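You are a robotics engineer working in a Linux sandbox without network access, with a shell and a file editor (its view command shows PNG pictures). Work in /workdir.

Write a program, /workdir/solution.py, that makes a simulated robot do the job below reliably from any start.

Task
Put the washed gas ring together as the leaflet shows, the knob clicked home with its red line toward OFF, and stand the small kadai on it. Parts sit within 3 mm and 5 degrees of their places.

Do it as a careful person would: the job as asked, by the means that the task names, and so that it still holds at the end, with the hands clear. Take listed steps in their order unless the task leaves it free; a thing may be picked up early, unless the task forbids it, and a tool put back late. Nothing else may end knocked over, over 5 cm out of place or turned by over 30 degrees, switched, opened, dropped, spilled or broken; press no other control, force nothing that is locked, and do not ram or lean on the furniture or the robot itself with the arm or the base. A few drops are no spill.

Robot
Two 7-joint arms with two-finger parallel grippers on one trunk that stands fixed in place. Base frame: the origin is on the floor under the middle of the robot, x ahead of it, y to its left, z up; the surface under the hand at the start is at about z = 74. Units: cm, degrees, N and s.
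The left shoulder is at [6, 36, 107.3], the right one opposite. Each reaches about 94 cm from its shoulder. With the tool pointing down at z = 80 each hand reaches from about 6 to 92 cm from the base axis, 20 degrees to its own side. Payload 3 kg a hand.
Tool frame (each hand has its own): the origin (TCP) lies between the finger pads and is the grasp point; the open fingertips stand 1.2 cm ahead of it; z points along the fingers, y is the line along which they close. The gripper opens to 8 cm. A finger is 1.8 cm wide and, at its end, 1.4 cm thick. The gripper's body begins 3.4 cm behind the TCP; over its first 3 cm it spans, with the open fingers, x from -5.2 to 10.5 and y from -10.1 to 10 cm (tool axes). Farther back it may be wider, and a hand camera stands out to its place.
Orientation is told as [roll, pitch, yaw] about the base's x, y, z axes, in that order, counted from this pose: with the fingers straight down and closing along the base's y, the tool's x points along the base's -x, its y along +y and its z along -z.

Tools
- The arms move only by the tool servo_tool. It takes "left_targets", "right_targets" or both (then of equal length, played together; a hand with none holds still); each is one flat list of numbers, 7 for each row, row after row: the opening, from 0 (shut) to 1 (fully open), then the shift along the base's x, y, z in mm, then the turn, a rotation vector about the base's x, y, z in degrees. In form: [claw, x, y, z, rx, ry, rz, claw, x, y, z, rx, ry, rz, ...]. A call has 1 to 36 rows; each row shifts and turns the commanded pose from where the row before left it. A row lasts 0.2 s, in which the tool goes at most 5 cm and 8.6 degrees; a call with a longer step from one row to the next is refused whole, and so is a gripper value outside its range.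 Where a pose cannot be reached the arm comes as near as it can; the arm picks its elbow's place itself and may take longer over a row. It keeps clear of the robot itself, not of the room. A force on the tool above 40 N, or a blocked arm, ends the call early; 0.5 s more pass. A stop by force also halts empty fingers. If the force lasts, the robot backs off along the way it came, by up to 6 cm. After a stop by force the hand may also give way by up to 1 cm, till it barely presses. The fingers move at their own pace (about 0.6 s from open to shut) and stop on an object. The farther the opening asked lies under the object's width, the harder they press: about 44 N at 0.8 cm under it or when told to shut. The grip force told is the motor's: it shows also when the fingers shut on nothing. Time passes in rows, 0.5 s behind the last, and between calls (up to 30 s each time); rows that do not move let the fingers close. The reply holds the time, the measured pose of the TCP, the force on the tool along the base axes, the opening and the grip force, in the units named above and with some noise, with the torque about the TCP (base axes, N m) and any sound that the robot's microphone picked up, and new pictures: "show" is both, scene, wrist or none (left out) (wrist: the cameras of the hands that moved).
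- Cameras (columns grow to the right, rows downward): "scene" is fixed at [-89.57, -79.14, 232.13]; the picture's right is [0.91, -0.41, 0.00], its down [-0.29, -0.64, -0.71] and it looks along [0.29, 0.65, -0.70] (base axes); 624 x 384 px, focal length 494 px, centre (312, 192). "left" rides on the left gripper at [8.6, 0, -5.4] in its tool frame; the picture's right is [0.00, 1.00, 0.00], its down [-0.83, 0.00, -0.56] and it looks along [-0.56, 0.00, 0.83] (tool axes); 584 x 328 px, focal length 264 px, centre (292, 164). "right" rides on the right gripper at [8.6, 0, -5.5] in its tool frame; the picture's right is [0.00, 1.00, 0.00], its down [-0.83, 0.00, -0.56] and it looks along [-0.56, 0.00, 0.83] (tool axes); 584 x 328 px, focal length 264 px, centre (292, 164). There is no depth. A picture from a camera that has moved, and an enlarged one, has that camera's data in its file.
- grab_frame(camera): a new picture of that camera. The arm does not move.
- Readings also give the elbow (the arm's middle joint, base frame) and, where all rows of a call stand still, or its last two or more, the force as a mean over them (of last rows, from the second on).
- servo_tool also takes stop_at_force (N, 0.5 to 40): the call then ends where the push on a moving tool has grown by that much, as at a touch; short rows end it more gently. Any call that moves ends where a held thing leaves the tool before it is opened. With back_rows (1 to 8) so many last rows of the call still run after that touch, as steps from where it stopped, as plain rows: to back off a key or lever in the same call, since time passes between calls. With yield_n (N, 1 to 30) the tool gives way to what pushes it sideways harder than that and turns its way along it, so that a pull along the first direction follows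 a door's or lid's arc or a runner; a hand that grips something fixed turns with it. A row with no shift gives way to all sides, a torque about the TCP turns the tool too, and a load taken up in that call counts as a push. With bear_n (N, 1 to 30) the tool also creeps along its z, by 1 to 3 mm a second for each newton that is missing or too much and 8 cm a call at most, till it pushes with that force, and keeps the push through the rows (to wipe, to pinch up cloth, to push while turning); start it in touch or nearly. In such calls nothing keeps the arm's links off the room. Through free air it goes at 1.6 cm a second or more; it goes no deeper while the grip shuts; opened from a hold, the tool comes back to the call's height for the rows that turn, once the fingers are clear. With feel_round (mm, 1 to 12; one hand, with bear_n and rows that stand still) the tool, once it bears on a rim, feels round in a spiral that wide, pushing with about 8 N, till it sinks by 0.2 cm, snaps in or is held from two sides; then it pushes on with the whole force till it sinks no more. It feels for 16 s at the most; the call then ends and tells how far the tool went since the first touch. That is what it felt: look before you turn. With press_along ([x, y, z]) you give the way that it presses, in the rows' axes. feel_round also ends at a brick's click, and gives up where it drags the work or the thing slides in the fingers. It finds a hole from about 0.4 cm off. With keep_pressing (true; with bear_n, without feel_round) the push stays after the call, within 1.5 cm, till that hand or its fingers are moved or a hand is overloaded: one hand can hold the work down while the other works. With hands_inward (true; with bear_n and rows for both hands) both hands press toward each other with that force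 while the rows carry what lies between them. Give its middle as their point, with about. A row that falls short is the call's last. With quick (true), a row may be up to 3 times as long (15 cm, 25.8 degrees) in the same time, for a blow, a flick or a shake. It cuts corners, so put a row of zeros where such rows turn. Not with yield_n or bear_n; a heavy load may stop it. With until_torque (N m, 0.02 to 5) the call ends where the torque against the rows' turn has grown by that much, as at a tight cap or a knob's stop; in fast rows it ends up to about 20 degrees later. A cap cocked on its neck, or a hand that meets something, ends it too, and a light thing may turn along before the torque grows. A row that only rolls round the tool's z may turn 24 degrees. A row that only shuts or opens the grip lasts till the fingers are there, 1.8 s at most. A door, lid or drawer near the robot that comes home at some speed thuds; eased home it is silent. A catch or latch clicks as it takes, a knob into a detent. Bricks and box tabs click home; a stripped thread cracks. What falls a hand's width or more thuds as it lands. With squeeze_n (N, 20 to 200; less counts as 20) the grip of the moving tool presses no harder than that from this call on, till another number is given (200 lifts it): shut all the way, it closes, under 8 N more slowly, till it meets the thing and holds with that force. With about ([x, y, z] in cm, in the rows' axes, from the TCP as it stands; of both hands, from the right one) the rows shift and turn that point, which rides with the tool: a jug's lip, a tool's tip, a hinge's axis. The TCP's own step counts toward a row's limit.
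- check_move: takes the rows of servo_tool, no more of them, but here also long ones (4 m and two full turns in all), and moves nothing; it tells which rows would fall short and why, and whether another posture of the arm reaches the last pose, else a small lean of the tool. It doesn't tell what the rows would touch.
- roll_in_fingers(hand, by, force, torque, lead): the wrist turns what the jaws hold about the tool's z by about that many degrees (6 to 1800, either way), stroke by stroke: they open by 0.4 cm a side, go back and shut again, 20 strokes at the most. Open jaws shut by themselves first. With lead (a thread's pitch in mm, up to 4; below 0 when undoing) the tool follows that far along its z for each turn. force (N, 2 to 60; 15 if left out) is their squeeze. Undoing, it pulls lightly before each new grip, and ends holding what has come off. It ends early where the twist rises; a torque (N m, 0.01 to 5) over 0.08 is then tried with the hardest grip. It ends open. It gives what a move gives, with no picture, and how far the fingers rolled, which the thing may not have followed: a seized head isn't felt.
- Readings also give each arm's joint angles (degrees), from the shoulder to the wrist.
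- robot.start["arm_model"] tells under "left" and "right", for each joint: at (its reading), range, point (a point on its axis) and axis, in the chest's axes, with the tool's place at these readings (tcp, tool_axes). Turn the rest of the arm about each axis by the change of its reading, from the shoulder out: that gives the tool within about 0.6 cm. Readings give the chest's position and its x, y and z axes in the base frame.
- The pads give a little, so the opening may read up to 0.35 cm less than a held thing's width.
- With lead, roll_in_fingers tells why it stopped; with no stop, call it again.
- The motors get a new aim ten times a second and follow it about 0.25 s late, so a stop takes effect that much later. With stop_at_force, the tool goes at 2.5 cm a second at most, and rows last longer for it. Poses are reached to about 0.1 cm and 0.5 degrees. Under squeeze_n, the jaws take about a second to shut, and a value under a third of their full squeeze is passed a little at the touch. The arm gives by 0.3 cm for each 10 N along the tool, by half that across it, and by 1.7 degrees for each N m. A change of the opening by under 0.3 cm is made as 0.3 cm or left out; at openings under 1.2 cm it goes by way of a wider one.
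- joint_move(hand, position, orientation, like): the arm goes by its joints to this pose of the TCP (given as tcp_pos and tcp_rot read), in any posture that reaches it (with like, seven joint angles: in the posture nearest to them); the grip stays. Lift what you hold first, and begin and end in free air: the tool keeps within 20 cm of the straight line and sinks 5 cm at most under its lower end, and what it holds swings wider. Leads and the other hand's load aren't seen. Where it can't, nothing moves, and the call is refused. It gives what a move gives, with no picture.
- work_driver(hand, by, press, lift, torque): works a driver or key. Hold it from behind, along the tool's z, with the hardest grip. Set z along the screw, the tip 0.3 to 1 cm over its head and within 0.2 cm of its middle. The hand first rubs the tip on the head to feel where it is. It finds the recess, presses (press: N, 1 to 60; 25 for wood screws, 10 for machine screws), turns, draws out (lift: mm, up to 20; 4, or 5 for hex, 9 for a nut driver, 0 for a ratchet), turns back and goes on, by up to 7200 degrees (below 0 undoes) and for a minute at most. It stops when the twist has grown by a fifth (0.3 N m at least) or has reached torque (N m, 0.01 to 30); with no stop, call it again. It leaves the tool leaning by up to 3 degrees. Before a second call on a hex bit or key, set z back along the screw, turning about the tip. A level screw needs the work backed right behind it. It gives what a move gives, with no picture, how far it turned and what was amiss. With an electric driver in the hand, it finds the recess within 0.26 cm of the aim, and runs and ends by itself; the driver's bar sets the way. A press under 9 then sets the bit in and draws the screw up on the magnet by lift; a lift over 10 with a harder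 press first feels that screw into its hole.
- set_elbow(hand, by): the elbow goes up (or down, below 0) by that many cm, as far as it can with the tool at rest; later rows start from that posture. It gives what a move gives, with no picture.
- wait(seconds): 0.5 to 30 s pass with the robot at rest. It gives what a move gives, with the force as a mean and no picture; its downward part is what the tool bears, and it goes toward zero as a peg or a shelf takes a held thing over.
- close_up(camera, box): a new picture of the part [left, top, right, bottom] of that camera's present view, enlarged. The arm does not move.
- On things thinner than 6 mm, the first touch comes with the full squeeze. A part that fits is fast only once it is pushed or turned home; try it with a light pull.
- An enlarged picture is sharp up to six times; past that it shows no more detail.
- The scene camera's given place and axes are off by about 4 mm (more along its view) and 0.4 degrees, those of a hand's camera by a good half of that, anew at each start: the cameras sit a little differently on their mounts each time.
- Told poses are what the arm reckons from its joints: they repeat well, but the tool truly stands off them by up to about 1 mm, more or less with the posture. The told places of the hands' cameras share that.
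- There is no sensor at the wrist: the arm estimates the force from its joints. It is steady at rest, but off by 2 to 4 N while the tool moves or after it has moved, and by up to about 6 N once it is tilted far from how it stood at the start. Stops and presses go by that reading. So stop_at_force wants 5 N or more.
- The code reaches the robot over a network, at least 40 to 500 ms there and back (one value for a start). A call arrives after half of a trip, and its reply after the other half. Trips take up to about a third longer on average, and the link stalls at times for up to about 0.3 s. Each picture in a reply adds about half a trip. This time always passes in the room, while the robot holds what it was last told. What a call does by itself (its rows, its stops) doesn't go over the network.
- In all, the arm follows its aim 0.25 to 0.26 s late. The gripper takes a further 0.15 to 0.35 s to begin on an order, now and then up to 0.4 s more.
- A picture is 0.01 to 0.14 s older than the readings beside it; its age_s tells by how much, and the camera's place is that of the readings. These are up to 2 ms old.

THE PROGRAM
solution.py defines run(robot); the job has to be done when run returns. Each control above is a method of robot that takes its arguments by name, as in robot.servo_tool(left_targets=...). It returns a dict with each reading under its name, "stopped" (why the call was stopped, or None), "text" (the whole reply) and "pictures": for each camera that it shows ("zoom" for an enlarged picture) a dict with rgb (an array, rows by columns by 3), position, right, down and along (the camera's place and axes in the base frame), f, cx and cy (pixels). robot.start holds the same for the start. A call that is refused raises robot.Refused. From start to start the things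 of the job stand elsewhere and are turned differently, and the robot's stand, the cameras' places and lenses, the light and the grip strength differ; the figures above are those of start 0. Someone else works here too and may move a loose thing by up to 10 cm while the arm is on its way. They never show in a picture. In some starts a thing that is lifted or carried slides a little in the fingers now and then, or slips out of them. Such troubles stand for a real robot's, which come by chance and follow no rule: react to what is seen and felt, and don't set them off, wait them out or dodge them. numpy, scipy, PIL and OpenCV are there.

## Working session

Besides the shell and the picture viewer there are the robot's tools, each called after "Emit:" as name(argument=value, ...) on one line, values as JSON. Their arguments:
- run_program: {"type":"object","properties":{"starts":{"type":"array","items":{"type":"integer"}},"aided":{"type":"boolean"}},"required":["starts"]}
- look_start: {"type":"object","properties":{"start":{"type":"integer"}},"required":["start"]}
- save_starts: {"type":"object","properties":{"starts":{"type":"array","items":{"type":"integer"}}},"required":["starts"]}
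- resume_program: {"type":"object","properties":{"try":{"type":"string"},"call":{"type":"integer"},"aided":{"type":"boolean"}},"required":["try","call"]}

Start 0 reads:
t: 0.0
left_tcp_pos: [41.63, 33.61, 110.73]
left_tcp_rot: [0.0, 0.0, 0.1]
left_force: [0.0, 0.0, 0.0]
left_ft_torque: [0.0, 0.0, 0.0]
left_grip_width: 7.99
left_grasp_force: 0.0
left_joint angles: [2.7, -35.9, 1.1, 147.3, 0.7, 68.6, 3.3]
left_elbow: [-5.89, 36.38, 137.71]
right_tcp_pos: [52.1, -10.9, 103.2]
right_tcp_rot: [0.0, -0.1, 0.0]
right_force: [0.0, 0.0, 0.0]
right_ft_torque: [0.0, 0.0, 0.0]
right_grip_width: 7.99
right_grasp_force: 0.1
right_joint angles: [22.1, -1.5, 6.4, 126.3, 0.1, 55.1, 28.4]
right_elbow: [12.49, -32.39, 139.09]
chest position: [-0.0, 0.0, 107.3]
chest axes: [[1.0, 0.0004, 0.0], [-0.0004, 1.0, 0.0], [0.0, 0.0, 1.0]]
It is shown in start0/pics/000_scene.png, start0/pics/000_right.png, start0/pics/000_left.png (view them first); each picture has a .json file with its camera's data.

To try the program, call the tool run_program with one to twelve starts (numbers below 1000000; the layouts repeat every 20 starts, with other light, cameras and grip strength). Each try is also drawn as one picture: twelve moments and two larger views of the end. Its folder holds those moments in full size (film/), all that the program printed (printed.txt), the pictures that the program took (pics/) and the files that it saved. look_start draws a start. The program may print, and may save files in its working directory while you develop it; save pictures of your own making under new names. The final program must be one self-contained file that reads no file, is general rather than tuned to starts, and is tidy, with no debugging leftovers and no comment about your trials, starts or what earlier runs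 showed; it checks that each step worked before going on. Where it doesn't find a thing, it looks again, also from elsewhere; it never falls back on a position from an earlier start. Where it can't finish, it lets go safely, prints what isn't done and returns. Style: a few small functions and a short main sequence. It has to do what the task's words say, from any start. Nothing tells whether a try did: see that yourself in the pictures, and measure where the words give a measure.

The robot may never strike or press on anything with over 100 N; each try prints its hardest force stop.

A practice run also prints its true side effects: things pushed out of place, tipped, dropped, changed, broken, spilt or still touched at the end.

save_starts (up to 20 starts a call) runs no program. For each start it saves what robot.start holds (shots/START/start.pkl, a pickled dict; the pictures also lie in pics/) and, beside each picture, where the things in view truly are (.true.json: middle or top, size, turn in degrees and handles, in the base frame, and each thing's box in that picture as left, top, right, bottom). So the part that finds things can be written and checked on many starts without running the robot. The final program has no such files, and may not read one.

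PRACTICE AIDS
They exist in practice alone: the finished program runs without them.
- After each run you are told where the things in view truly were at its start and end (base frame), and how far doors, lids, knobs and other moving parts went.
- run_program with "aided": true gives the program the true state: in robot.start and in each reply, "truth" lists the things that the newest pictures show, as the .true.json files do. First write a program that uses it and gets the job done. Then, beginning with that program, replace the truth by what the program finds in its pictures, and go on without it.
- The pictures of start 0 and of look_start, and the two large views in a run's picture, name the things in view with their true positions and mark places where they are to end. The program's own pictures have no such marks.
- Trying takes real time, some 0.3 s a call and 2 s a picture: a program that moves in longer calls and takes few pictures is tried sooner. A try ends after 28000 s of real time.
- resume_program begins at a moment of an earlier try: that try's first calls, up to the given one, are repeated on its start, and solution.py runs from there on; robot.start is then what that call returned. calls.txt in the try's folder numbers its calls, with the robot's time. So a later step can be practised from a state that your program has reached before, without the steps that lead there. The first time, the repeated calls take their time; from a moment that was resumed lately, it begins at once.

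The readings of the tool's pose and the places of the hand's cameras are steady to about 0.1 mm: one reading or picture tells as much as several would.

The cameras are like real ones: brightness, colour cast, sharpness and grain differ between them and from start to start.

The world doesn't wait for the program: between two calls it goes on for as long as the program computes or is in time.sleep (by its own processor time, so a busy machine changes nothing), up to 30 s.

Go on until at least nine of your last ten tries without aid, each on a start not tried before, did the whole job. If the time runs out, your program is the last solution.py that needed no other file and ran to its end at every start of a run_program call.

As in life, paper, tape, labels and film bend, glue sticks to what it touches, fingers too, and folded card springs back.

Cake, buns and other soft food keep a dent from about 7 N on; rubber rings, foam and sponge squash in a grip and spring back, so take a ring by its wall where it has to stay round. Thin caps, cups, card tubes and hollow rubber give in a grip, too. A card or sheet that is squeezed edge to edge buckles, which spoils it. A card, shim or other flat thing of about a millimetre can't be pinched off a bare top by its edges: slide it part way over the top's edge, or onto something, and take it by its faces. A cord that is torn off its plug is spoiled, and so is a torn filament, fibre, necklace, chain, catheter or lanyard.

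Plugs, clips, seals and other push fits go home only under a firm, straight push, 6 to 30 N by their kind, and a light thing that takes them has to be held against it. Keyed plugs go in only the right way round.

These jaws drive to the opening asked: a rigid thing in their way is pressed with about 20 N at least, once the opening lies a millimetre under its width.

```bash
cd /workdir; ls -laR . | head -50; for f in start0/pics/*.json; do echo $f; cat $f; echo; done; nproc; free -g; python3 -c "import cv2, scipy, numpy; print(cv2.__version__, scipy.__version__, numpy.__version__)"
```

```text
.:
total 16
drwxr-xr-x  4 agent agent 4096 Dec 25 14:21 .
drwxr-xr-x 22 root  root  4096 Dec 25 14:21 ..
drwxr-xr-x  2 agent agent 4096 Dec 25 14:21 pics
drwxr-xr-x  3 agent agent 4096 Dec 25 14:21 start0

./pics:
total 8
drwxr-xr-x 2 agent agent 4096 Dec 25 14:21 .
drwxr-xr-x 4 agent agent 4096 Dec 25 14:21 ..

./start0:
total 12
drwxr-xr-x 3 agent agent 4096 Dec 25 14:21 .
drwxr-xr-x 4 agent agent 4096 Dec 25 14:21 ..
drwxr-xr-x 2 agent agent 4096 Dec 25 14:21 pics

./start0/pics:
total 944
drwxr-xr-x 2 agent agent   4096 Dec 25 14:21 .
drwxr-xr-x 3 agent agent   4096 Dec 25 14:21 ..
-rw-r--r-- 1 agent agent    192 Jan  1  1970 000_left.json
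-rw-r--r-- 1 agent agent 261806 Jan  1  1970 000_left.png
-rw-r--r-- 1 agent agent    194 Jan  1  1970 000_right.json
-rw-r--r-- 1 agent agent 281177 Jan  1  1970 000_right.png
-rw-r--r-- 1 agent agent    195 Jan  1  1970 000_scene.json
-rw-r--r-- 1 agent agent 400390 Jan  1  1970 000_scene.png
start0/pics/000_left.json
{"position": [33.07, 33.58, 116.23], "right": [-0.0, 1.0, -0.0019], "down": [0.8273, 0.0011, 0.5617], "along": [0.5617, -0.0016, -0.8273], "f": 264.2, "cx": 292.0, "cy": 164.0, "age_s": 0.093}
start0/pics/000_right.json
{"position": [43.5, -10.84, 108.56], "right": [0.0003, 1.0, -0.0019], "down": [0.8267, 0.0009, 0.5626], "along": [0.5626, -0.0017, -0.8267], "f": 264.2, "cx": 292.0, "cy": 164.0, "age_s": 0.086}
start0/pics/000_scene.json
{"position": [-89.57, -79.14, 232.13], "right": [0.914, -0.4057, 0.0], "down": [-0.286, -0.6442, -0.7094], "along": [0.2878, 0.6484, -0.7048], "f": 493.9, "cx": 312.0, "cy": 192.0, "age_s": 0.11}
2
               total        used        free      shared  buff/cache   available
Mem:               3           0           3           0           0           3
Swap:              0           0           0
4.12.0 1.16.1 2.3.5
```

View /workdir/start0/pics/000_scene.png

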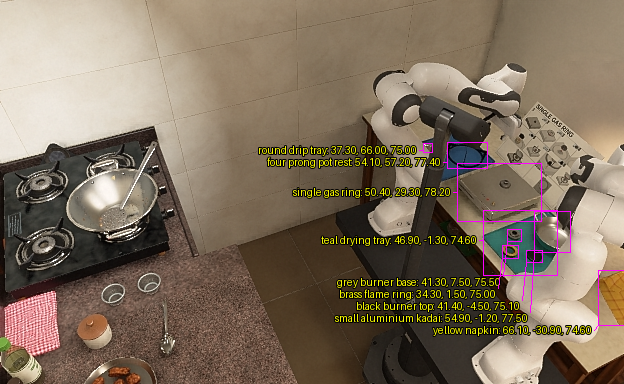

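View /workdir/start0/pics/000_right.png

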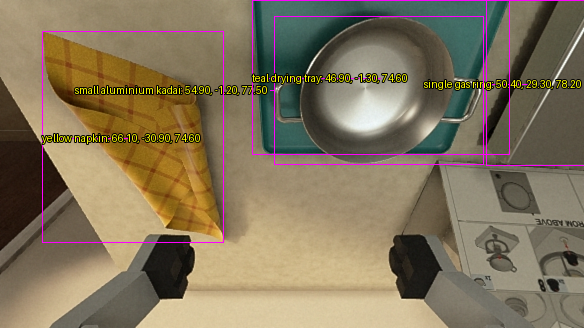

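View /workdir/start0/pics/000_left.png

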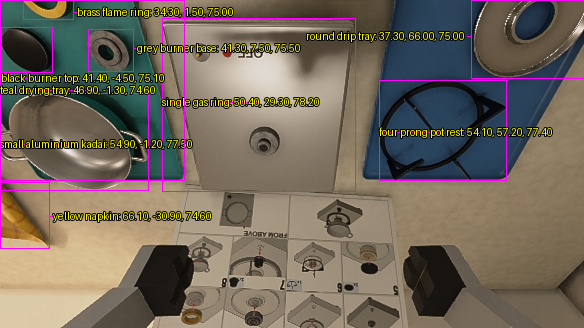

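Emit:
save_starts(starts=[0,1,2,3,4,5,6,7,8,9,10,11,12,13,14,15,16,17,18,19])

```text
shots/0: start.pkl, pics/000_scene.true.json, pics/000_right.true.json, pics/000_left.true.json
shots/1: start.pkl, pics/000_scene.true.json, pics/000_right.true.json, pics/000_left.true.json
shots/2: start.pkl, pics/000_scene.true.json, pics/000_right.true.json, pics/000_left.true.json
shots/3: start.pkl, pics/000_scene.true.json, pics/000_right.true.json, pics/000_left.true.json
shots/4: start.pkl, pics/000_scene.true.json, pics/000_right.true.json, pics/000_left.true.json
shots/5: start.pkl, pics/000_scene.true.json, pics/000_right.true.json, pics/000_left.true.json
shots/6: start.pkl, pics/000_scene.true.json, pics/000_right.true.json, pics/000_left.true.json
shots/7: start.pkl, pics/000_scene.true.json, pics/000_right.true.json, pics/000_left.true.json
shots/8: start.pkl, pics/000_scene.true.json, pics/000_right.true.json, pics/000_left.true.json
shots/9: start.pkl, pics/000_scene.true.json, pics/000_right.true.json, pics/000_left.true.json
shots/10: start.pkl, pics/000_scene.true.json, pics/000_right.true.json, pics/000_left.true.json
shots/11: start.pkl, pics/000_scene.true.json, pics/000_right.true.json, pics/000_left.true.json
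shots/12: start.pkl, pics/000_scene.true.json, pics/000_right.true.json, pics/000_left.true.json
shots/13: start.pkl, pics/000_scene.true.json, pics/000_right.true.json, pics/000_left.true.json
shots/14: start.pkl, pics/000_scene.true.json, pics/000_right.true.json, pics/000_left.true.json
shots/15: start.pkl, pics/000_scene.true.json, pics/000_right.true.json, pics/000_left.true.json
shots/16: start.pkl, pics/000_scene.true.json, pics/000_right.true.json, pics/000_left.true.json
shots/17: start.pkl, pics/000_scene.true.json, pics/000_right.true.json, pics/000_left.true.json
shots/18: start.pkl, pics/000_scene.true.json, pics/000_right.true.json, pics/000_left.true.json
shots/19: start.pkl, pics/000_scene.true.json, pics/000_right.true.json, pics/000_left.true.json
```

```bash
cd /workdir; ls -R shots/0; for c in scene left right; do python3 -m json.tool --compact shots/0/pics/000_$c.true.json; echo; done; python3 -c "
import pickle
s=pickle.load(open('shots/0/start.pkl','rb'))
for k,v in s.items():
    if k=='pictures':
        for c,p in v.items(): print(c,{a:(b if a!='rgb' else b.shape) for a,b in p.items()})
    else: print(k,repr(v))
"
```

```text
shots/0:
pics
start.pkl

shots/0/pics:
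000_left.json
000_left.png
000_left.true.json
000_right.json
000_right.png
000_right.true.json
000_scene.json
000_scene.png
000_scene.true.json
{"time_s":0.0,"things":[{"name":"single gas ring","centre":[50.4,29.3,78.2],"size":[23.6,26.6,8.4],"yaw":-90.0,"tilt":0,"foot_top_z":[74.0,82.4],"box":[457,163,541,221]},{"name":"round drip tray","centre":[37.3,66.0,75.0],"size":[15.2,15.2,1.2],"yaw":-90.0,"tilt":0,"foot_top_z":[74.4,75.5],"box":[423,143,432,152]},{"name":"grey burner base","centre":[41.3,7.5,75.5],"size":[5.4,5.4,2.2],"yaw":-90.0,"tilt":0,"foot_top_z":[74.4,76.6],"box":[507,229,521,241]},{"name":"brass flame ring","centre":[34.3,1.5,75.0],"size":[5.8,5.8,1.3],"yaw":-90.0,"tilt":0,"foot_top_z":[74.4,75.7],"box":[502,245,518,258]},{"name":"black burner top","centre":[41.4,-4.5,75.1],"size":[5.9,5.9,1.4],"yaw":-90.0,"tilt":0,"foot_top_z":[74.4,75.8],"box":[526,250,542,262]},{"name":"four prong pot rest","centre":[54.1,57.2,77.4],"size":[17.0,17.0,6.0],"yaw":-90.0,"tilt":0,"foot_top_z":[74.4,80.4],"box":[447,142,487,168]},{"name":"small aluminium kadai","centre":[54.9,-1.2,77.5],"size":[23.7,17.4,6.1],"yaw":-90.0,"tilt":0,"foot_top_z":[74.4,80.5],"box":[534,211,570,252]},{"name":"teal drying tray","centre":[46.9,-1.3,74.6],"size":[28.0,36.0,1.3],"yaw":-90.0,"tilt":0,"foot_top_z":[74.0,75.3],"box":[483,210,557,275]},{"name":"yellow napkin","centre":[66.1,-30.9,74.6],"corners":[[54.4,-25.2,74.5],[48.4,-40.4,74.2],[82.0,-32.5,74.9],[85.5,-24.3,74.9]],"top_z":76.7,"own_corners":[[58.7,-30.8,74.1],[48.4,-40.4,74.2],[67.1,-24.7,74.2],[85.5,-24.3,74.9]],"lies_open":0.54,"box":[598,270,624,325]}]}

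{"time_s":0.0,"things":[{"name":"single gas ring","centre":[50.4,29.3,78.2],"size":[23.6,26.6,8.4],"yaw":-90.0,"tilt":0,"foot_top_z":[74.0,82.4],"box":[162,18,355,191]},{"name":"round drip tray","centre":[37.3,66.0,75.0],"size":[15.2,15.2,1.2],"yaw":-90.0,"tilt":0,"foot_top_z":[74.4,75.5],"box":[471,0,584,78]},{"name":"grey burner base","centre":[41.3,7.5,75.5],"size":[5.4,5.4,2.2],"yaw":-90.0,"tilt":0,"foot_top_z":[74.4,76.6],"box":[88,29,133,71]},{"name":"brass flame ring","centre":[34.3,1.5,75.0],"size":[5.8,5.8,1.3],"yaw":-90.0,"tilt":0,"foot_top_z":[74.4,75.7],"box":[23,0,73,19]},{"name":"black burner top","centre":[41.4,-4.5,75.1],"size":[5.9,5.9,1.4],"yaw":-90.0,"tilt":0,"foot_top_z":[74.4,75.8],"box":[1,27,52,72]},{"name":"four prong pot rest","centre":[54.1,57.2,77.4],"size":[17.0,17.0,6.0],"yaw":-90.0,"tilt":0,"foot_top_z":[74.4,80.4],"box":[379,80,506,180]},{"name":"small aluminium kadai","centre":[54.9,-1.2,77.5],"size":[23.7,17.4,6.1],"yaw":-90.0,"tilt":0,"foot_top_z":[74.4,80.5],"box":[0,93,148,190]},{"name":"teal drying tray","centre":[46.9,-1.3,74.6],"size":[28.0,36.0,1.3],"yaw":-90.0,"tilt":0,"foot_top_z":[74.0,75.3],"box":[0,0,184,180]},{"name":"yellow napkin","centre":[66.1,-30.9,74.6],"corners":[[54.4,-25.2,74.5],[48.4,-40.4,74.2],[82.0,-32.5,74.9],[85.5,-24.3,74.9]],"top_z":76.7,"own_corners":[[58.7,-30.8,74.1],[48.4,-40.4,74.2],[67.1,-24.7,74.2],[85.5,-24.3,74.9]],"lies_open":0.54,"box":[0,182,49,248]}]}

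{"time_s":0.0,"things":[{"name":"single gas ring","centre":[50.4,29.3,78.2],"size":[23.6,26.6,8.4],"yaw":-90.0,"tilt":0,"foot_top_z":[74.0,82.4],"box":[486,0,584,165]},{"name":"round drip tray","centre":[37.3,66.0,75.0],"size":[15.2,15.2,1.2],"yaw":-90.0,"tilt":0,"foot_top_z":[74.4,75.5]},{"name":"grey burner base","centre":[41.3,7.5,75.5],"size":[5.4,5.4,2.2],"yaw":-90.0,"tilt":0,"foot_top_z":[74.4,76.6]},{"name":"brass flame ring","centre":[34.3,1.5,75.0],"size":[5.8,5.8,1.3],"yaw":-90.0,"tilt":0,"foot_top_z":[74.4,75.7]},{"name":"black burner top","centre":[41.4,-4.5,75.1],"size":[5.9,5.9,1.4],"yaw":-90.0,"tilt":0,"foot_top_z":[74.4,75.8]},{"name":"four prong pot rest","centre":[54.1,57.2,77.4],"size":[17.0,17.0,6.0],"yaw":-90.0,"tilt":0,"foot_top_z":[74.4,80.4]},{"name":"small aluminium kadai","centre":[54.9,-1.2,77.5],"size":[23.7,17.4,6.1],"yaw":-90.0,"tilt":0,"foot_top_z":[74.4,80.5],"box":[274,16,483,164]},{"name":"teal drying tray","centre":[46.9,-1.3,74.6],"size":[28.0,36.0,1.3],"yaw":-90.0,"tilt":0,"foot_top_z":[74.0,75.3],"box":[252,0,509,154]},{"name":"yellow napkin","centre":[66.1,-30.9,74.6],"corners":[[54.4,-25.2,74.5],[48.4,-40.4,74.2],[82.0,-32.5,74.9],[85.5,-24.3,74.9]],"top_z":76.7,"own_corners":[[58.7,-30.8,74.1],[48.4,-40.4,74.2],[67.1,-24.7,74.2],[85.5,-24.3,74.9]],"lies_open":0.54,"box":[42,31,223,242]}]}

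stopped None
text 't: 0.0\nleft_tcp_pos: [41.63, 33.61, 110.73]\nleft_tcp_rot: [0.0, 0.0, 0.1]\nleft_force: [0.0, 0.0, 0.0]\nleft_ft_torque: [0.0, 0.0, 0.0]\nleft_grip_width: 7.99\nleft_grasp_force: 0.0\nleft_joint angles: [2.7, -35.9, 1.1, 147.3, 0.7, 68.6, 3.3]\nleft_elbow: [-5.89, 36.38, 137.71]\nright_tcp_pos: [52.1, -10.9, 103.2]\nright_tcp_rot: [0.0, -0.1, 0.0]\nright_force: [0.0, 0.0, 0.0]\nright_ft_torque: [0.0, 0.0, 0.0]\nright_grip_width: 7.99\nright_grasp_force: 0.1\nright_joint angles: [22.1, -1.5, 6.4, 126.3, 0.1, 55.1, 28.4]\nright_elbow: [12.49, -32.39, 139.09]\nchest position: [-0.0, 0.0, 107.3]\nchest axes: [[1.0, 0.0004, 0.0], [-0.0004, 1.0, 0.0], [0.0, 0.0, 1.0]]'
t 0.0
left_tcp_pos [41.63, 33.61, 110.73]
left_tcp_rot [0.0, 0.0, 0.1]
left_force [0.0, 0.0, 0.0]
left_ft_torque [0.0, 0.0, 0.0]
left_grip_width 7.99
left_grasp_force 0.0
left_joint angles [2.7, -35.9, 1.1, 147.3, 0.7, 68.6, 3.3]
left_elbow [-5.89, 36.38, 137.71]
right_tcp_pos [52.1, -10.9, 103.2]
right_tcp_rot [0.0, -0.1, 0.0]
right_force [0.0, 0.0, 0.0]
right_ft_torque [0.0, 0.0, 0.0]
right_grip_width 7.99
right_grasp_force 0.1
right_joint angles [22.1, -1.5, 6.4, 126.3, 0.1, 55.1, 28.4]
right_elbow [12.49, -32.39, 139.09]
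chest position [-0.0, 0.0, 107.3]
chest axes [[1.0, 0.0004, 0.0], [-0.0004, 1.0, 0.0], [0.0, 0.0, 1.0]]
scene {'position': array([-89.57, -79.14, 232.13]), 'right': array([ 0.914 , -0.4057,  0.    ]), 'down': array([-0.286 , -0.6442, -0.7094]), 'along': array([ 0.2878,  0.6484, -0.7048]), 'f': 493.9, 'cx': 312.0, 'cy': 192.0, 'age_s': 0.11, 'rgb': (384, 624, 3)}
right {'position': array([ 43.5 , -10.84, 108.56]), 'right': array([ 3.0e-04,  1.0e+00, -1.9e-03]), 'down': array([0.8267, 0.0009, 0.5626]), 'along': array([ 0.5626, -0.0017, -0.8267]), 'f': 264.2, 'cx': 292.0, 'cy': 164.0, 'age_s': 0.086, 'rgb': (328, 584, 3)}
left {'position': array([ 33.07,  33.58, 116.23]), 'right': array([-0.    ,  1.    , -0.0019]), 'down': array([0.8273, 0.0011, 0.5617]), 'along': array([ 0.5617, -0.0016, -0.8273]), 'f': 264.2, 'cx': 292.0, 'cy': 164.0, 'age_s': 0.093, 'rgb': (328, 584, 3)}
arm_model {'left': {'at': [2.65, -35.92, 1.06, 147.27, 0.69, 68.64, 3.31], 'range': [[-164.0, 164.0], [-99.0, 99.0], [-164.0, 164.0], [6.0, 174.0], [-164.0, 164.0], [-33.0, 179.0], [-209.0, 119.0]], 'point': [[6.0, 36.0, 0.0], [6.0, 36.0, 0.0], [-12.52, 36.86, 25.59], [-5.85, 36.4, 30.43], [32.85, 34.09, 24.13], [32.85, 34.09, 24.13], [41.63, 33.59, 13.43]], 'axis': [[0.0, 0.0, -1.0], [0.0462, 0.9989, 0.0], [0.586, -0.0271, -0.8099], [0.0611, 0.9981, 0.0108], [-0.9298, 0.053, 0.3642], [0.0568, 0.9984, -0.0003], [0.0, 0.0003, 1.0]], 'slides': [False, False, False, False, False, False, False], 'tcp': [41.63, 33.59, 3.43], 'tool_axes': [[-1.0, -0.0009, 0.0], [-0.0009, 1.0, -0.0003], [0.0, -0.0003, -1.0]]}, 'right': {'at': [22.15, -1.45, 6.37, 126.35, 0.13, 55.06, 28.44], 'range': [[-164.0, 164.0], [-99.0, 99.0], [-164.0, 164.0], [6.0, 174.0], [-164.0, 164.0], [-33.0, 179.0], [-209.0, 119.0]], 'point': [[6.0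, -36.0, 0.0], [6.0, -36.0, 0.0], [5.26, -36.3, 31.59], [12.5, -32.37, 31.8], [44.35, -15.12, 16.59], [44.35, -15.12, 16.59], [52.1, -10.93, 5.9]], 'axis': [[0.0, 0.0, 1.0], [-0.377, 0.9262, 0.0], [-0.0235, -0.0096, 0.9997], [-0.4773, 0.8787, -0.0028], [0.7214, 0.39, -0.5722], [-0.4762, 0.8793, -0.001], [0.0011, -0.0005, -1.0]], 'slides': [False, False, False, False, False, False, False], 'tcp': [52.11, -10.94, -4.1], 'tool_axes': [[-1.0, 0.0, -0.0011], [0.0, 1.0, -0.0005], [0.0011, -0.0005, -1.0]]}}
```

```bash
cd /workdir; python3 -c "
import pickle,json
for i in range(20):
    s=pickle.load(open(f'shots/{i}/start.pkl','rb'))
    print(i,s['left_tcp_pos'],s['left_tcp_rot'],s['right_tcp_pos'],s['right_tcp_rot'],s['chest position'],s['chest axes'][0], [round(p['f'],1) for p in s['pictures'].values()], s['pictures']['scene']['position'])
    T={}
    for c in ('scene','left','right'):
        for t in json.load(open(f'shots/{i}/pics/000_{c}.true.json'))['things']: T[t['name']]=t
    for n,t in T.items(): print('    ',n,t['centre'],t.get('size'),t.get('yaw'),t.get('tilt'),t.get('foot_top_z'))
"
python3 -c "
from PIL import Image
for c,(w,h) in dict(scene=(624,384),left=(584,328),right=(584,328)).items():
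  for part in range(2):
    M=Image.new('RGB',(w*3,h*4))
    for k in range(10):
        M.paste(Image.open(f'shots/{part*10+k}/pics/000_{c}.png'),((k%3)*w,(k//3)*h))
    M.save(f'pics/m_{c}{part}.png')
"
```

```text
0 [41.63, 33.61, 110.73] [0.0, 0.0, 0.1] [52.1, -10.9, 103.2] [0.0, -0.1, 0.0] [-0.0, 0.0, 107.3] [1.0, 0.0004, 0.0] [493.9, 264.2, 264.2] [-89.57 -79.14 232.13]
     single gas ring [50.4, 29.3, 78.2] [23.6, 26.6, 8.4] -90.0 0 [74.0, 82.4]
     round drip tray [37.3, 66.0, 75.0] [15.2, 15.2, 1.2] -90.0 0 [74.4, 75.5]
     grey burner base [41.3, 7.5, 75.5] [5.4, 5.4, 2.2] -90.0 0 [74.4, 76.6]
     brass flame ring [34.3, 1.5, 75.0] [5.8, 5.8, 1.3] -90.0 0 [74.4, 75.7]
     black burner top [41.4, -4.5, 75.1] [5.9, 5.9, 1.4] -90.0 0 [74.4, 75.8]
     four prong pot rest [54.1, 57.2, 77.4] [17.0, 17.0, 6.0] -90.0 0 [74.4, 80.4]
     small aluminium kadai [54.9, -1.2, 77.5] [23.7, 17.4, 6.1] -90.0 0 [74.4, 80.5]
     teal drying tray [46.9, -1.3, 74.6] [28.0, 36.0, 1.3] -90.0 0 [74.0, 75.3]
     yellow napkin [66.1, -30.9, 74.6] None None None None
1 [59.74, 28.97, 111.03] [0.0, -0.1, 0.0] [46.83, -21.92, 110.15] [0.1, 0.1, -0.1] [-0.0, 0.0, 107.3] [1.0, 0.0, 0.0] [363.5, 264.2, 264.2] [-65.96 -25.31 231.68]
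     single gas ring [52.9, 17.3, 78.2] [23.6, 26.6, 8.4] 92.0 0 [74.0, 82.4]
     round drip tray [35.8, 53.9, 75.0] [15.2, 15.2, 1.2] -91.0 0 [74.4, 75.5]
     grey burner base [40.6, -2.6, 75.5] [5.4, 5.4, 2.2] 111.0 0 [74.4, 76.6]
     brass flame ring [34.9, -10.8, 75.0] [5.8, 5.8, 1.3] -88.0 0 [74.4, 75.7]
     black burner top [42.1, -16.6, 75.1] [5.9, 5.9, 1.4] -88.0 0 [74.4, 75.8]
     four prong pot rest [52.5, 44.9, 77.4] [17.0, 17.0, 6.0] -91.0 0 [74.4, 80.4]
     small aluminium kadai [55.9, -9.6, 77.5] [23.7, 17.4, 6.1] -90.0 0 [74.4, 80.5]
     black gas ring knob [37.2, -25.2, 75.6] [3.8, 3.8, 2.4] -12.0 0 [74.4, 76.8]
     gas ring leaflet [78.0, 18.0, 87.3] [42.0, 19.3, 26.5] -90.0 0 [74.0, 100.5]
     teal drying tray [47.5, -13.2, 74.6] [28.0, 36.0, 1.3] -88.0 0 [74.0, 75.3]
     blue drying tray [45.0, 48.6, 74.6] [28.0, 36.0, 1.3] -91.0 0 [74.0, 75.3]
     yellow napkin [66.1, -41.0, 74.6] None None None None
2 [52.24, 21.51, 108.62] [0.0, 0.0, 0.0] [59.44, -19.52, 111.63] [0.0, 0.0, 0.0] [-0.02, -0.0, 107.28] [1.0, 0.0004, 0.0] [471.1, 264.2, 264.2] [ -26.02 -165.72  122.81]
     single gas ring [66.6, 18.1, 78.2] [23.6, 26.6, 8.4] -80.0 0 [74.0, 82.4]
     round drip tray [54.3, 56.8, 75.0] [15.2, 15.2, 1.2] -90.0 0 [74.4, 75.5]
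     grey burner base [56.5, -3.2, 75.5] [5.4, 5.4, 2.2] -90.0 0 [74.4, 76.6]
     brass flame ring [48.6, -10.6, 75.0] [5.8, 5.8, 1.3] 6.0 0 [74.4, 75.7]
     black burner top [56.5, -15.2, 75.1] [5.9, 5.9, 1.4] -90.0 0 [74.4, 75.8]
     four prong pot rest [71.1, 47.9, 77.4] [17.0, 17.0, 6.0] -90.0 0 [74.4, 80.4]
     small aluminium kadai [70.0, -12.0, 77.5] [23.7, 17.4, 6.1] -90.0 0 [74.4, 80.5]
     black gas ring knob [62.4, -28.8, 75.2] [3.8, 3.8, 2.4] -171.0 0 [74.0, 76.4]
     teal drying tray [62.0, -12.0, 74.6] [28.0, 36.0, 1.3] -90.0 0 [74.0, 75.3]
3 [61.95, 22.94, 103.28] [0.0, 0.0, 0.1] [50.25, -28.67, 110.93] [-0.1, 0.0, 0.0] [0.01, -0.0, 107.31] [1.0, 0.0004, 0.0] [366.9, 264.2, 264.2] [-54.32 -27.92 233.95]
     single gas ring [53.4, 12.6, 78.2] [23.6, 26.6, 8.4] -100.0 0 [74.0, 82.4]
     round drip tray [41.9, 51.2, 75.0] [15.2, 15.2, 1.2] -88.0 0 [74.4, 75.5]
     grey burner base [44.9, -7.7, 75.5] [5.4, 5.4, 2.2] -17.0 0 [74.4, 76.6]
     brass flame ring [38.8, -16.2, 75.0] [5.8, 5.8, 1.3] 180.0 0 [74.4, 75.7]
     black burner top [46.1, -21.6, 75.1] [5.9, 5.9, 1.4] -94.0 0 [74.4, 75.8]
     four prong pot rest [60.2, 51.1, 77.4] [17.0, 17.0, 6.0] -95.0 0 [74.4, 80.4]
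     small aluminium kadai [59.8, -19.5, 77.5] [23.7, 17.4, 6.1] -94.0 0 [74.4, 80.5]
     black gas ring knob [46.8, -28.3, 75.6] [3.8, 3.8, 2.4] -90.0 0 [74.4, 76.8]
     gas ring leaflet [82.7, 13.0, 87.3] [42.0, 19.3, 26.5] -90.0 0 [74.0, 100.5]
     teal drying tray [51.8, -18.9, 74.6] [28.0, 36.0, 1.3] -94.0 0 [74.0, 75.3]
     blue drying tray [51.3, 46.2, 74.6] [28.0, 36.0, 1.3] -88.0 0 [74.0, 75.3]
4 [55.38, 13.58, 108.81] [0.0, 0.0, 0.0] [55.89, -37.56, 104.26] [0.0, 0.0, 0.0] [-0.01, -0.01, 107.31] [1.0, 0.0004, 0.0] [527.5, 264.2, 264.2] [ -53.38 -196.93  177.89]
     single gas ring [46.1, 12.5, 78.2] [23.6, 26.6, 8.4] -82.0 0 [74.0, 82.4]
     grey burner base [42.1, -12.9, 75.5] [5.4, 5.4, 2.2] 88.0 0 [74.4, 76.6]
     brass flame ring [34.4, -8.6, 75.0] [5.8, 5.8, 1.3] -83.0 0 [74.4, 75.7]
     black burner top [41.5, -20.2, 75.1] [5.9, 5.9, 1.4] -90.0 0 [74.4, 75.8]
     four prong pot rest [55.1, 39.3, 77.4] [17.0, 17.0, 6.0] -92.0 0 [74.4, 80.4]
     small aluminium kadai [55.0, -17.0, 77.5] [23.7, 17.4, 6.1] -90.0 0 [74.4, 80.5]
     black gas ring knob [33.1, -34.5, 75.2] [3.8, 3.8, 2.4] 98.0 0 [74.0, 76.4]
     yellow napkin [66.1, -45.9, 74.6] None None None None
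     gas ring leaflet [78.3, 11.8, 87.3] [42.0, 19.3, 26.5] -89.0 0 [74.0, 100.5]
     teal drying tray [47.0, -17.0, 74.6] [28.0, 36.0, 1.3] -90.0 0 [74.0, 75.3]
5 [44.99, 36.71, 107.14] [0.0, 0.0, 0.0] [40.78, -4.93, 111.02] [0.0, 0.0, -0.1] [-0.01, -0.0, 107.31] [1.0, 0.0, 0.0] [364.9, 264.2, 264.2] [-63.89 -14.84 231.64]
     single gas ring [42.9, 28.3, 78.2] [23.6, 26.6, 8.4] -88.0 0 [74.0, 82.4]
     round drip tray [38.8, 68.0, 75.0] [15.2, 15.2, 1.2] -91.0 0 [74.4, 75.5]
     grey burner base [41.9, 4.0, 75.5] [5.4, 5.4, 2.2] 89.0 0 [74.4, 76.6]
     brass flame ring [33.8, 7.3, 75.0] [5.8, 5.8, 1.3] 9.0 0 [74.4, 75.7]
     black burner top [40.8, -4.5, 75.1] [5.9, 5.9, 1.4] -91.0 0 [74.4, 75.8]
     four prong pot rest [55.6, 59.0, 77.4] [17.0, 17.0, 6.0] -91.0 0 [74.4, 80.4]
     small aluminium kadai [54.4, -1.6, 77.5] [23.7, 17.4, 6.1] -91.0 0 [74.4, 80.5]
     black gas ring knob [39.8, -13.0, 75.6] [3.8, 3.8, 2.4] -154.0 0 [74.4, 76.8]
     teal drying tray [46.4, -1.4, 74.6] [28.0, 36.0, 1.3] -91.0 0 [74.0, 75.3]
     gas ring leaflet [78.0, 28.0, 87.3] [42.0, 19.3, 26.5] -90.0 0 [74.0, 100.5]
     blue drying tray [48.0, 62.7, 74.6] [28.0, 36.0, 1.3] -91.0 0 [74.0, 75.3]
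6 [63.13, 15.04, 101.83] [0.0, -0.2, 0.3] [51.35, -24.78, 103.8] [0.0, 0.0, 0.1] [-0.01, 0.0, 107.31] [1.0, 0.0004, 0.0] [527.5, 264.2, 264.2] [ -40.91 -195.51  180.77]
     single gas ring [44.9, 12.6, 78.2] [23.6, 26.6, 8.4] -96.0 0 [74.0, 82.4]
     round drip tray [38.1, 48.4, 75.0] [15.2, 15.2, 1.2] -93.0 0 [74.4, 75.5]
     grey burner base [41.5, -8.2, 75.5] [5.4, 5.4, 2.2] -90.0 0 [74.4, 76.6]
     brass flame ring [34.5, -14.2, 75.0] [5.8, 5.8, 1.3] -90.0 0 [74.4, 75.7]
     black burner top [41.5, -20.2, 75.1] [5.9, 5.9, 1.4] -90.0 0 [74.4, 75.8]
     four prong pot rest [54.4, 38.8, 77.4] [17.0, 17.0, 6.0] -93.0 0 [74.4, 80.4]
     small aluminium kadai [55.0, -17.0, 77.5] [23.7, 17.4, 6.1] -90.0 0 [74.4, 80.5]
     black gas ring knob [37.3, -33.1, 75.2] [3.8, 3.8, 2.4] -66.0 0 [74.0, 76.4]
     gas ring leaflet [78.0, 14.5, 87.3] [42.0, 19.3, 26.5] -91.0 0 [74.0, 100.5]
     teal drying tray [47.0, -17.0, 74.6] [28.0, 36.0, 1.3] -90.0 0 [74.0, 75.3]
     yellow napkin [66.1, -45.9, 74.6] None None None None
     blue drying tray [47.0, 42.8, 74.6] [28.0, 36.0, 1.3] -93.0 0 [74.0, 75.3]
7 [63.19, 11.75, 110.46] [0.0, 0.0, 0.0] [57.79, -30.25, 106.83] [0.0, 0.0, 0.1] [-0.02, -0.0, 107.29] [1.0, 0.0004, 0.0] [373.5, 264.2, 264.2] [ -35.71 -128.32  155.15]
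     single gas ring [66.5, 8.0, 78.2] [23.6, 26.6, 8.4] -101.0 0 [74.0, 82.4]
     round drip tray [54.3, 47.4, 75.0] [15.2, 15.2, 1.2] -90.0 0 [74.4, 75.5]
     grey burner base [56.5, -13.2, 75.5] [5.4, 5.4, 2.2] -90.0 0 [74.4, 76.6]
     brass flame ring [49.5, -19.2, 75.0] [5.8, 5.8, 1.3] -90.0 0 [74.4, 75.7]
     black burner top [56.5, -25.2, 75.1] [5.9, 5.9, 1.4] -90.0 0 [74.4, 75.8]
     four prong pot rest [71.0, 38.6, 77.4] [17.0, 17.0, 6.0] -90.0 0 [74.4, 80.4]
     small aluminium kadai [70.0, -22.0, 77.5] [23.7, 17.4, 6.1] -90.0 0 [74.4, 80.5]
     black gas ring knob [60.4, -38.8, 75.2] [3.8, 3.8, 2.4] 173.0 0 [74.0, 76.4]
     teal drying tray [62.0, -22.0, 74.6] [28.0, 36.0, 1.3] -90.0 0 [74.0, 75.3]
     gas ring leaflet [93.0, 8.0, 87.3] [42.0, 19.3, 26.5] -90.0 0 [74.0, 100.5]
     yellow napkin [81.1, -50.9, 74.6] None None None None
8 [56.43, 25.79, 105.3] [0.0, 0.0, 0.0] [58.7, -23.78, 108.51] [-0.1, 0.0, 0.2] [-0.0, -0.01, 107.29] [1.0, 0.0004, 0.0] [465.2, 264.2, 264.2] [ -57.78 -162.78  148.03]
     single gas ring [50.8, 14.0, 78.2] [23.6, 26.6, 8.4] -83.0 0 [74.0, 82.4]
     round drip tray [35.9, 49.4, 75.0] [15.2, 15.2, 1.2] -88.0 0 [74.4, 75.5]
     grey burner base [41.9, -7.2, 75.5] [5.4, 5.4, 2.2] -87.0 0 [74.4, 76.6]
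     brass flame ring [34.5, -12.2, 75.0] [5.8, 5.8, 1.3] -97.0 0 [74.4, 75.7]
     black burner top [42.5, -19.2, 75.1] [5.9, 5.9, 1.4] -87.0 0 [74.4, 75.8]
     four prong pot rest [53.1, 41.3, 77.4] [17.0, 17.0, 6.0] -88.0 0 [74.4, 80.4]
     small aluminium kadai [55.8, -15.4, 77.5] [23.7, 17.4, 6.1] -87.0 0 [74.4, 80.5]
     black gas ring knob [32.2, -34.3, 75.2] [3.8, 3.8, 2.4] -89.0 0 [74.0, 76.4]
     gas ring leaflet [78.0, 13.0, 87.3] [42.0, 19.3, 26.5] -90.0 0 [74.0, 100.5]
     teal drying tray [47.8, -15.8, 74.6] [28.0, 36.0, 1.3] -87.0 0 [74.0, 75.3]
     blue drying tray [45.3, 44.6, 74.6] [28.0, 36.0, 1.3] -88.0 0 [74.0, 75.3]
     yellow napkin [66.1, -45.9, 74.6] None None None None
9 [49.92, 18.79, 103.81] [0.0, 0.0, 0.0] [50.09, -22.64, 101.86] [0.0, 0.0, 0.1] [0.02, -0.0, 107.29] [1.0, 0.0004, 0.0] [395.4, 264.2, 264.2] [-11.36 -24.67 234.77]
     single gas ring [57.3, 18.4, 78.2] [23.6, 26.6, 8.4] -176.0 0 [74.0, 82.4]
     round drip tray [42.9, 58.6, 75.0] [15.2, 15.2, 1.2] -97.0 0 [74.4, 75.5]
     grey burner base [46.5, -3.2, 75.5] [5.4, 5.4, 2.2] -90.0 0 [74.4, 76.6]
     brass flame ring [38.5, -7.9, 75.0] [5.8, 5.8, 1.3] -170.0 0 [74.4, 75.7]
     black burner top [46.5, -15.2, 75.1] [5.9, 5.9, 1.4] -90.0 0 [74.4, 75.8]
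     four prong pot rest [58.5, 47.9, 77.4] [17.0, 17.0, 6.0] -97.0 0 [74.4, 80.4]
     small aluminium kadai [60.0, -12.0, 77.5] [23.7, 17.4, 6.1] -90.0 0 [74.4, 80.5]
     black gas ring knob [37.0, -20.6, 75.6] [3.8, 3.8, 2.4] -50.0 0 [74.4, 76.8]
     teal drying tray [52.0, -12.0, 74.6] [28.0, 36.0, 1.3] -90.0 0 [74.0, 75.3]
     gas ring leaflet [81.2, 9.3, 87.3] [42.0, 19.3, 26.5] -90.0 0 [74.0, 100.5]
     yellow napkin [71.1, -40.9, 74.6] None None None None
     blue drying tray [51.4, 52.4, 74.6] [28.0, 36.0, 1.3] -97.0 0 [74.0, 75.3]
10 [55.94, 26.44, 101.45] [0.0, 0.0, 0.0] [60.43, -11.47, 109.62] [0.0, 0.0, 0.1] [0.01, -0.02, 107.3] [1.0, 0.0004, 0.0] [459.9, 264.2, 264.2] [ -34.33 -126.1   196.03]
     single gas ring [54.0, 22.9, 78.2] [23.6, 26.6, 8.4] -84.0 0 [74.0, 82.4]
     round drip tray [46.7, 60.5, 75.0] [15.2, 15.2, 1.2] -93.0 0 [74.4, 75.5]
     grey burner base [51.9, 2.9, 75.5] [5.4, 5.4, 2.2] -90.0 0 [74.4, 76.6]
     brass flame ring [44.9, -3.1, 75.0] [5.8, 5.8, 1.3] -90.0 0 [74.4, 75.7]
     black burner top [51.9, -9.1, 75.1] [5.9, 5.9, 1.4] -90.0 0 [74.4, 75.8]
     four prong pot rest [63.0, 50.9, 77.4] [17.0, 17.0, 6.0] -93.0 0 [74.4, 80.4]
     small aluminium kadai [65.4, -5.9, 77.5] [23.7, 17.4, 6.1] -90.0 0 [74.4, 80.5]
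     black gas ring knob [43.7, -16.5, 75.6] [3.8, 3.8, 2.4] -4.0 0 [74.4, 76.8]
     teal drying tray [57.4, -5.9, 74.6] [28.0, 36.0, 1.3] -90.0 0 [74.0, 75.3]
     gas ring leaflet [87.5, 19.7, 87.3] [42.0, 19.3, 26.5] -92.0 0 [74.0, 100.5]
     blue drying tray [55.6, 54.9, 74.6] [28.0, 36.0, 1.3] -93.0 0 [74.0, 75.3]
11 [48.43, 20.47, 106.48] [0.0, 0.0, 0.0] [53.88, -23.56, 103.47] [0.0, 0.0, 0.0] [0.01, -0.01, 107.29] [1.0, 0.0004, 0.0] [368.5, 264.2, 264.2] [  -7.06 -131.33  123.54]
     single gas ring [45.5, 13.2, 78.2] [23.6, 26.6, 8.4] 101.0 0 [74.0, 82.4]
     round drip tray [38.0, 49.9, 75.0] [15.2, 15.2, 1.2] -93.0 0 [74.4, 75.5]
     grey burner base [42.5, -9.0, 75.5] [5.4, 5.4, 2.2] -95.0 0 [74.4, 76.6]
     brass flame ring [35.0, -14.4, 75.0] [5.8, 5.8, 1.3] -95.0 0 [74.4, 75.7]
     black burner top [41.5, -21.0, 75.1] [5.9, 5.9, 1.4] -95.0 0 [74.4, 75.8]
     four prong pot rest [54.4, 40.3, 77.4] [17.0, 17.0, 6.0] -93.0 0 [74.4, 80.4]
     small aluminium kadai [55.2, -18.9, 77.5] [23.7, 17.4, 6.1] -95.0 0 [74.4, 80.5]
     black gas ring knob [34.6, -28.3, 75.6] [3.8, 3.8, 2.4] 110.0 0 [74.4, 76.8]
     teal drying tray [47.2, -18.2, 74.6] [28.0, 36.0, 1.3] -95.0 0 [74.0, 75.3]
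     gas ring leaflet [78.0, 13.0, 87.3] [42.0, 19.3, 26.5] -90.0 0 [74.0, 100.5]
     yellow napkin [66.1, -45.9, 74.6] None None None None
     blue drying tray [47.0, 44.3, 74.6] [28.0, 36.0, 1.3] -93.0 0 [74.0, 75.3]
12 [46.97, 31.31, 108.25] [0.0, 0.0, 0.1] [51.31, -12.33, 105.46] [0.0, 0.0, 0.0] [0.01, -0.0, 107.3] [1.0, 0.0004, 0.0] [389.8, 264.2, 264.2] [  -0.77 -118.89  134.54]
     single gas ring [55.8, 23.3, 78.2] [23.6, 26.6, 8.4] -80.0 0 [74.0, 82.4]
     round drip tray [42.5, 59.8, 75.0] [15.2, 15.2, 1.2] -92.0 0 [74.4, 75.5]
     grey burner base [47.9, 1.0, 75.5] [5.4, 5.4, 2.2] -94.0 0 [74.4, 76.6]
     brass flame ring [40.5, -4.5, 75.0] [5.8, 5.8, 1.3] -94.0 0 [74.4, 75.7]
     black burner top [47.1, -10.9, 75.1] [5.9, 5.9, 1.4] -94.0 0 [74.4, 75.8]
     four prong pot rest [58.9, 50.3, 77.4] [17.0, 17.0, 6.0] -92.0 0 [74.4, 80.4]
     small aluminium kadai [60.8, -8.7, 77.5] [23.7, 17.4, 6.1] -94.0 0 [74.4, 80.5]
     black gas ring knob [45.8, -19.3, 75.6] [3.8, 3.8, 2.4] 49.0 0 [74.4, 76.8]
     teal drying tray [52.8, -8.1, 74.6] [28.0, 36.0, 1.3] -94.0 0 [74.0, 75.3]
     blue drying tray [51.5, 54.2, 74.6] [28.0, 36.0, 1.3] -92.0 0 [74.0, 75.3]
     yellow napkin [71.1, -35.9, 74.6] None None None None
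     gas ring leaflet [83.0, 23.0, 87.3] [42.0, 19.3, 26.5] -90.0 0 [74.0, 100.5]
13 [49.39, 36.64, 105.44] [0.0, 0.0, 0.0] [63.87, -13.91, 104.79] [0.0, 0.0, 0.0] [-0.0, 0.0, 107.29] [1.0, 0.0, 0.0] [372.2, 264.2, 264.2] [-31.33 -24.5  233.05]
     single gas ring [56.1, 27.8, 78.2] [23.6, 26.6, 8.4] -85.0 0 [74.0, 82.4]
     round drip tray [41.8, 62.4, 75.0] [15.2, 15.2, 1.2] -86.0 0 [74.4, 75.5]
     grey burner base [47.1, 6.5, 75.5] [5.4, 5.4, 2.2] -91.0 0 [74.4, 76.6]
     brass flame ring [40.0, 0.6, 75.0] [5.8, 5.8, 1.3] -91.0 0 [74.4, 75.7]
     black burner top [46.9, -5.5, 75.1] [5.9, 5.9, 1.4] -91.0 0 [74.4, 75.8]
     four prong pot rest [59.2, 54.9, 77.4] [17.0, 17.0, 6.0] -86.0 0 [74.4, 80.4]
     small aluminium kadai [60.4, -2.6, 77.5] [23.7, 17.4, 6.1] -91.0 0 [74.4, 80.5]
     black gas ring knob [37.9, -13.4, 75.6] [3.8, 3.8, 2.4] 179.0 0 [74.4, 76.8]
     teal drying tray [52.4, -2.4, 74.6] [28.0, 36.0, 1.3] -91.0 0 [74.0, 75.3]
     yellow napkin [71.1, -31.0, 74.6] None None None None
     blue drying tray [51.4, 57.9, 74.6] [28.0, 36.0, 1.3] -86.0 0 [74.0, 75.3]
     gas ring leaflet [82.9, 31.3, 87.3] [42.0, 19.3, 26.5] -88.0 0 [74.0, 100.5]
14 [58.68, 16.06, 110.66] [0.0, 0.0, 0.1] [54.02, -42.38, 109.25] [0.0, 0.0, 0.1] [-0.0, 0.02, 107.3] [1.0, 0.0004, 0.0] [501.5, 264.2, 264.2] [ -17.83 -150.2   194.46]
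     single gas ring [43.6, 8.5, 78.2] [23.6, 26.6, 8.4] -88.0 0 [74.0, 82.4]
     round drip tray [37.4, 43.7, 75.0] [15.2, 15.2, 1.2] -90.0 0 [74.4, 75.5]
     grey burner base [42.0, -11.9, 75.5] [5.4, 5.4, 2.2] -88.0 0 [74.4, 76.6]
     brass flame ring [35.3, -18.2, 75.0] [5.8, 5.8, 1.3] -88.0 0 [74.4, 75.7]
     black burner top [42.5, -23.9, 75.1] [5.9, 5.9, 1.4] -88.0 0 [74.4, 75.8]
     four prong pot rest [54.2, 34.9, 77.4] [17.0, 17.0, 6.0] -90.0 0 [74.4, 80.4]
     small aluminium kadai [55.9, -20.1, 77.5] [23.7, 17.4, 6.1] -88.0 0 [74.4, 80.5]
     black gas ring knob [37.1, -39.3, 75.2] [3.8, 3.8, 2.4] 36.0 0 [74.0, 76.4]
     gas ring leaflet [77.9, 13.0, 87.3] [42.0, 19.3, 26.5] -90.0 0 [74.0, 100.5]
     yellow napkin [66.1, -50.9, 74.6] None None None None
     teal drying tray [47.9, -20.5, 74.6] [28.0, 36.0, 1.3] -88.0 0 [74.0, 75.3]
     blue drying tray [46.6, 38.5, 74.6] [28.0, 36.0, 1.3] -90.0 0 [74.0, 75.3]
15 [45.06, 31.73, 108.98] [0.0, 0.0, 0.0] [63.37, -20.83, 103.26] [0.0, 0.0, 0.0] [-0.01, -0.01, 107.28] [1.0, 0.0, 0.0] [527.5, 264.2, 264.2] [ -29.52 -189.1   173.33]
     single gas ring [60.1, 24.1, 78.2] [23.6, 26.6, 8.4] -91.0 0 [74.0, 82.4]
     round drip tray [53.8, 62.5, 75.0] [15.2, 15.2, 1.2] -91.0 0 [74.4, 75.5]
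     grey burner base [52.3, 3.8, 75.5] [5.4, 5.4, 2.2] -144.0 0 [74.4, 76.6]
     brass flame ring [49.5, -4.2, 75.0] [5.8, 5.8, 1.3] -90.0 0 [74.4, 75.7]
     black burner top [56.5, -10.2, 75.1] [5.9, 5.9, 1.4] -90.0 0 [74.4, 75.8]
     four prong pot rest [70.4, 53.3, 77.4] [17.0, 17.0, 6.0] -91.0 0 [74.4, 80.4]
     small aluminium kadai [70.0, -7.0, 77.5] [23.7, 17.4, 6.1] -90.0 0 [74.4, 80.5]
     black gas ring knob [54.8, -24.5, 75.2] [3.8, 3.8, 2.4] -60.0 0 [74.0, 76.4]
     teal drying tray [62.0, -7.0, 74.6] [28.0, 36.0, 1.3] -90.0 0 [74.0, 75.3]
     yellow napkin [81.1, -36.0, 74.6] None None None None
16 [51.04, 27.64, 109.49] [0.0, 0.0, 0.0] [67.84, -15.96, 110.81] [0.0, -0.1, 0.0] [-0.01, 0.0, 107.29] [1.0, 0.0004, 0.0] [350.4, 264.2, 264.2] [ -16.11 -105.44  169.24]
     single gas ring [48.2, 23.2, 78.2] [23.6, 26.6, 8.4] -82.0 0 [74.0, 82.4]
     round drip tray [36.8, 62.7, 75.0] [15.2, 15.2, 1.2] -91.0 0 [74.4, 75.5]
     grey burner base [41.1, 1.0, 75.5] [5.4, 5.4, 2.2] -88.0 0 [74.4, 76.6]
     brass flame ring [33.8, 1.4, 75.0] [5.8, 5.8, 1.3] 94.0 0 [74.4, 75.7]
     black burner top [41.6, -10.9, 75.1] [5.9, 5.9, 1.4] -88.0 0 [74.4, 75.8]
     four prong pot rest [53.5, 53.7, 77.4] [17.0, 17.0, 6.0] -91.0 0 [74.4, 80.4]
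     small aluminium kadai [55.0, -7.2, 77.5] [23.7, 17.4, 6.1] -88.0 0 [74.4, 80.5]
     black gas ring knob [37.6, -19.3, 75.6] [3.8, 3.8, 2.4] 44.0 0 [74.4, 76.8]
     gas ring leaflet [78.3, 21.0, 87.3] [42.0, 19.3, 26.5] -88.0 0 [74.0, 100.5]
     yellow napkin [66.1, -35.9, 74.6] None None None None
     teal drying tray [47.0, -7.5, 74.6] [28.0, 36.0, 1.3] -88.0 0 [74.0, 75.3]
17 [51.48, 21.87, 110.34] [0.0, 0.0, 0.0] [50.1, -32.16, 105.64] [0.0, 0.0, 0.0] [-0.0, 0.01, 107.28] [1.0, 0.0004, 0.0] [376.0, 264.2, 264.2] [ -37.77 -113.56  176.24]
     single gas ring [47.0, 12.0, 78.2] [23.6, 26.6, 8.4] -84.0 0 [74.0, 82.4]
     grey burner base [41.2, -8.5, 75.5] [5.4, 5.4, 2.2] -89.0 0 [74.4, 76.6]
     black burner top [34.2, -15.4, 75.1] [5.9, 5.9, 1.4] 4.0 0 [74.4, 75.8]
     four prong pot rest [54.0, 39.1, 77.4] [17.0, 17.0, 6.0] -86.0 0 [74.4, 80.4]
     small aluminium kadai [54.8, -17.0, 77.5] [23.7, 17.4, 6.1] -89.0 0 [74.4, 80.5]
     black gas ring knob [44.1, -33.0, 75.2] [3.8, 3.8, 2.4] -38.0 0 [74.0, 76.4]
     teal drying tray [46.8, -17.1, 74.6] [28.0, 36.0, 1.3] -89.0 0 [74.0, 75.3]
     yellow napkin [66.1, -45.9, 74.6] None None None None
     gas ring leaflet [78.3, 14.7, 87.3] [42.0, 19.3, 26.5] -86.0 0 [74.0, 100.5]
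     blue drying tray [46.2, 42.2, 74.6] [28.0, 36.0, 1.3] -86.0 0 [74.0, 75.3]
18 [49.06, 37.96, 102.1] [0.0, 0.0, 0.1] [54.8, -9.51, 102.87] [0.0, 0.0, 0.0] [0.0, 0.01, 107.29] [1.0, 0.0004, 0.0] [393.7, 264.2, 264.2] [   0.79 -116.45  133.18]
     single gas ring [48.9, 27.1, 78.2] [23.6, 26.6, 8.4] -90.0 0 [74.0, 82.4]
     round drip tray [37.5, 66.0, 75.0] [15.2, 15.2, 1.2] -91.0 0 [74.4, 75.5]
     grey burner base [35.0, 8.9, 75.5] [5.4, 5.4, 2.2] -31.0 0 [74.4, 76.6]
     brass flame ring [34.5, 0.8, 75.0] [5.8, 5.8, 1.3] -90.0 0 [74.4, 75.7]
     black burner top [41.5, -5.2, 75.1] [5.9, 5.9, 1.4] -90.0 0 [74.4, 75.8]
     four prong pot rest [54.1, 56.8, 77.4] [17.0, 17.0, 6.0] -91.0 0 [74.4, 80.4]
     small aluminium kadai [55.0, -2.0, 77.5] [23.7, 17.4, 6.1] -90.0 0 [74.4, 80.5]
     black gas ring knob [45.0, -19.4, 75.2] [3.8, 3.8, 2.4] 137.0 0 [74.0, 76.4]
     teal drying tray [47.0, -2.0, 74.6] [28.0, 36.0, 1.3] -90.0 0 [74.0, 75.3]
     gas ring leaflet [77.2, 28.0, 87.3] [42.0, 19.3, 26.5] -88.0 0 [74.0, 100.5]
     blue drying tray [46.6, 60.6, 74.6] [28.0, 36.0, 1.3] -91.0 0 [74.0, 75.3]
     yellow napkin [66.1, -30.9, 74.6] None None None None
19 [48.44, 30.53, 101.19] [0.0, 0.0, 0.0] [65.36, -16.6, 104.55] [0.0, 0.0, 0.0] [0.0, 0.01, 107.29] [1.0, 0.0004, 0.0] [382.2, 264.2, 264.2] [  -0.89 -107.17  170.  ]
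     single gas ring [53.5, 23.4, 78.2] [23.6, 26.6, 8.4] -86.0 0 [74.0, 82.4]
     round drip tray [42.2, 59.0, 75.0] [15.2, 15.2, 1.2] -93.0 0 [74.4, 75.5]
     grey burner base [40.9, 3.1, 75.5] [5.4, 5.4, 2.2] 80.0 0 [74.4, 76.6]
     brass flame ring [39.5, -4.2, 75.0] [5.8, 5.8, 1.3] -90.0 0 [74.4, 75.7]
     black burner top [46.5, -10.2, 75.1] [5.9, 5.9, 1.4] -90.0 0 [74.4, 75.8]
     four prong pot rest [58.5, 49.3, 77.4] [17.0, 17.0, 6.0] -93.0 0 [74.4, 80.4]
     small aluminium kadai [59.6, -2.8, 77.5] [23.7, 17.4, 6.1] -90.0 0 [74.4, 80.5]
     black gas ring knob [34.4, -24.1, 75.2] [3.8, 3.8, 2.4] -32.0 0 [74.0, 76.4]
     teal drying tray [52.0, -7.0, 74.6] [28.0, 36.0, 1.3] -90.0 0 [74.0, 75.3]
     blue drying tray [51.1, 53.3, 74.6] [28.0, 36.0, 1.3] -93.0 0 [74.0, 75.3]
     yellow napkin [71.1, -35.9, 74.6] None None None None
     gas ring leaflet [82.9, 26.0, 87.3] [42.0, 19.3, 26.5] -86.0 0 [74.0, 100.5]
```

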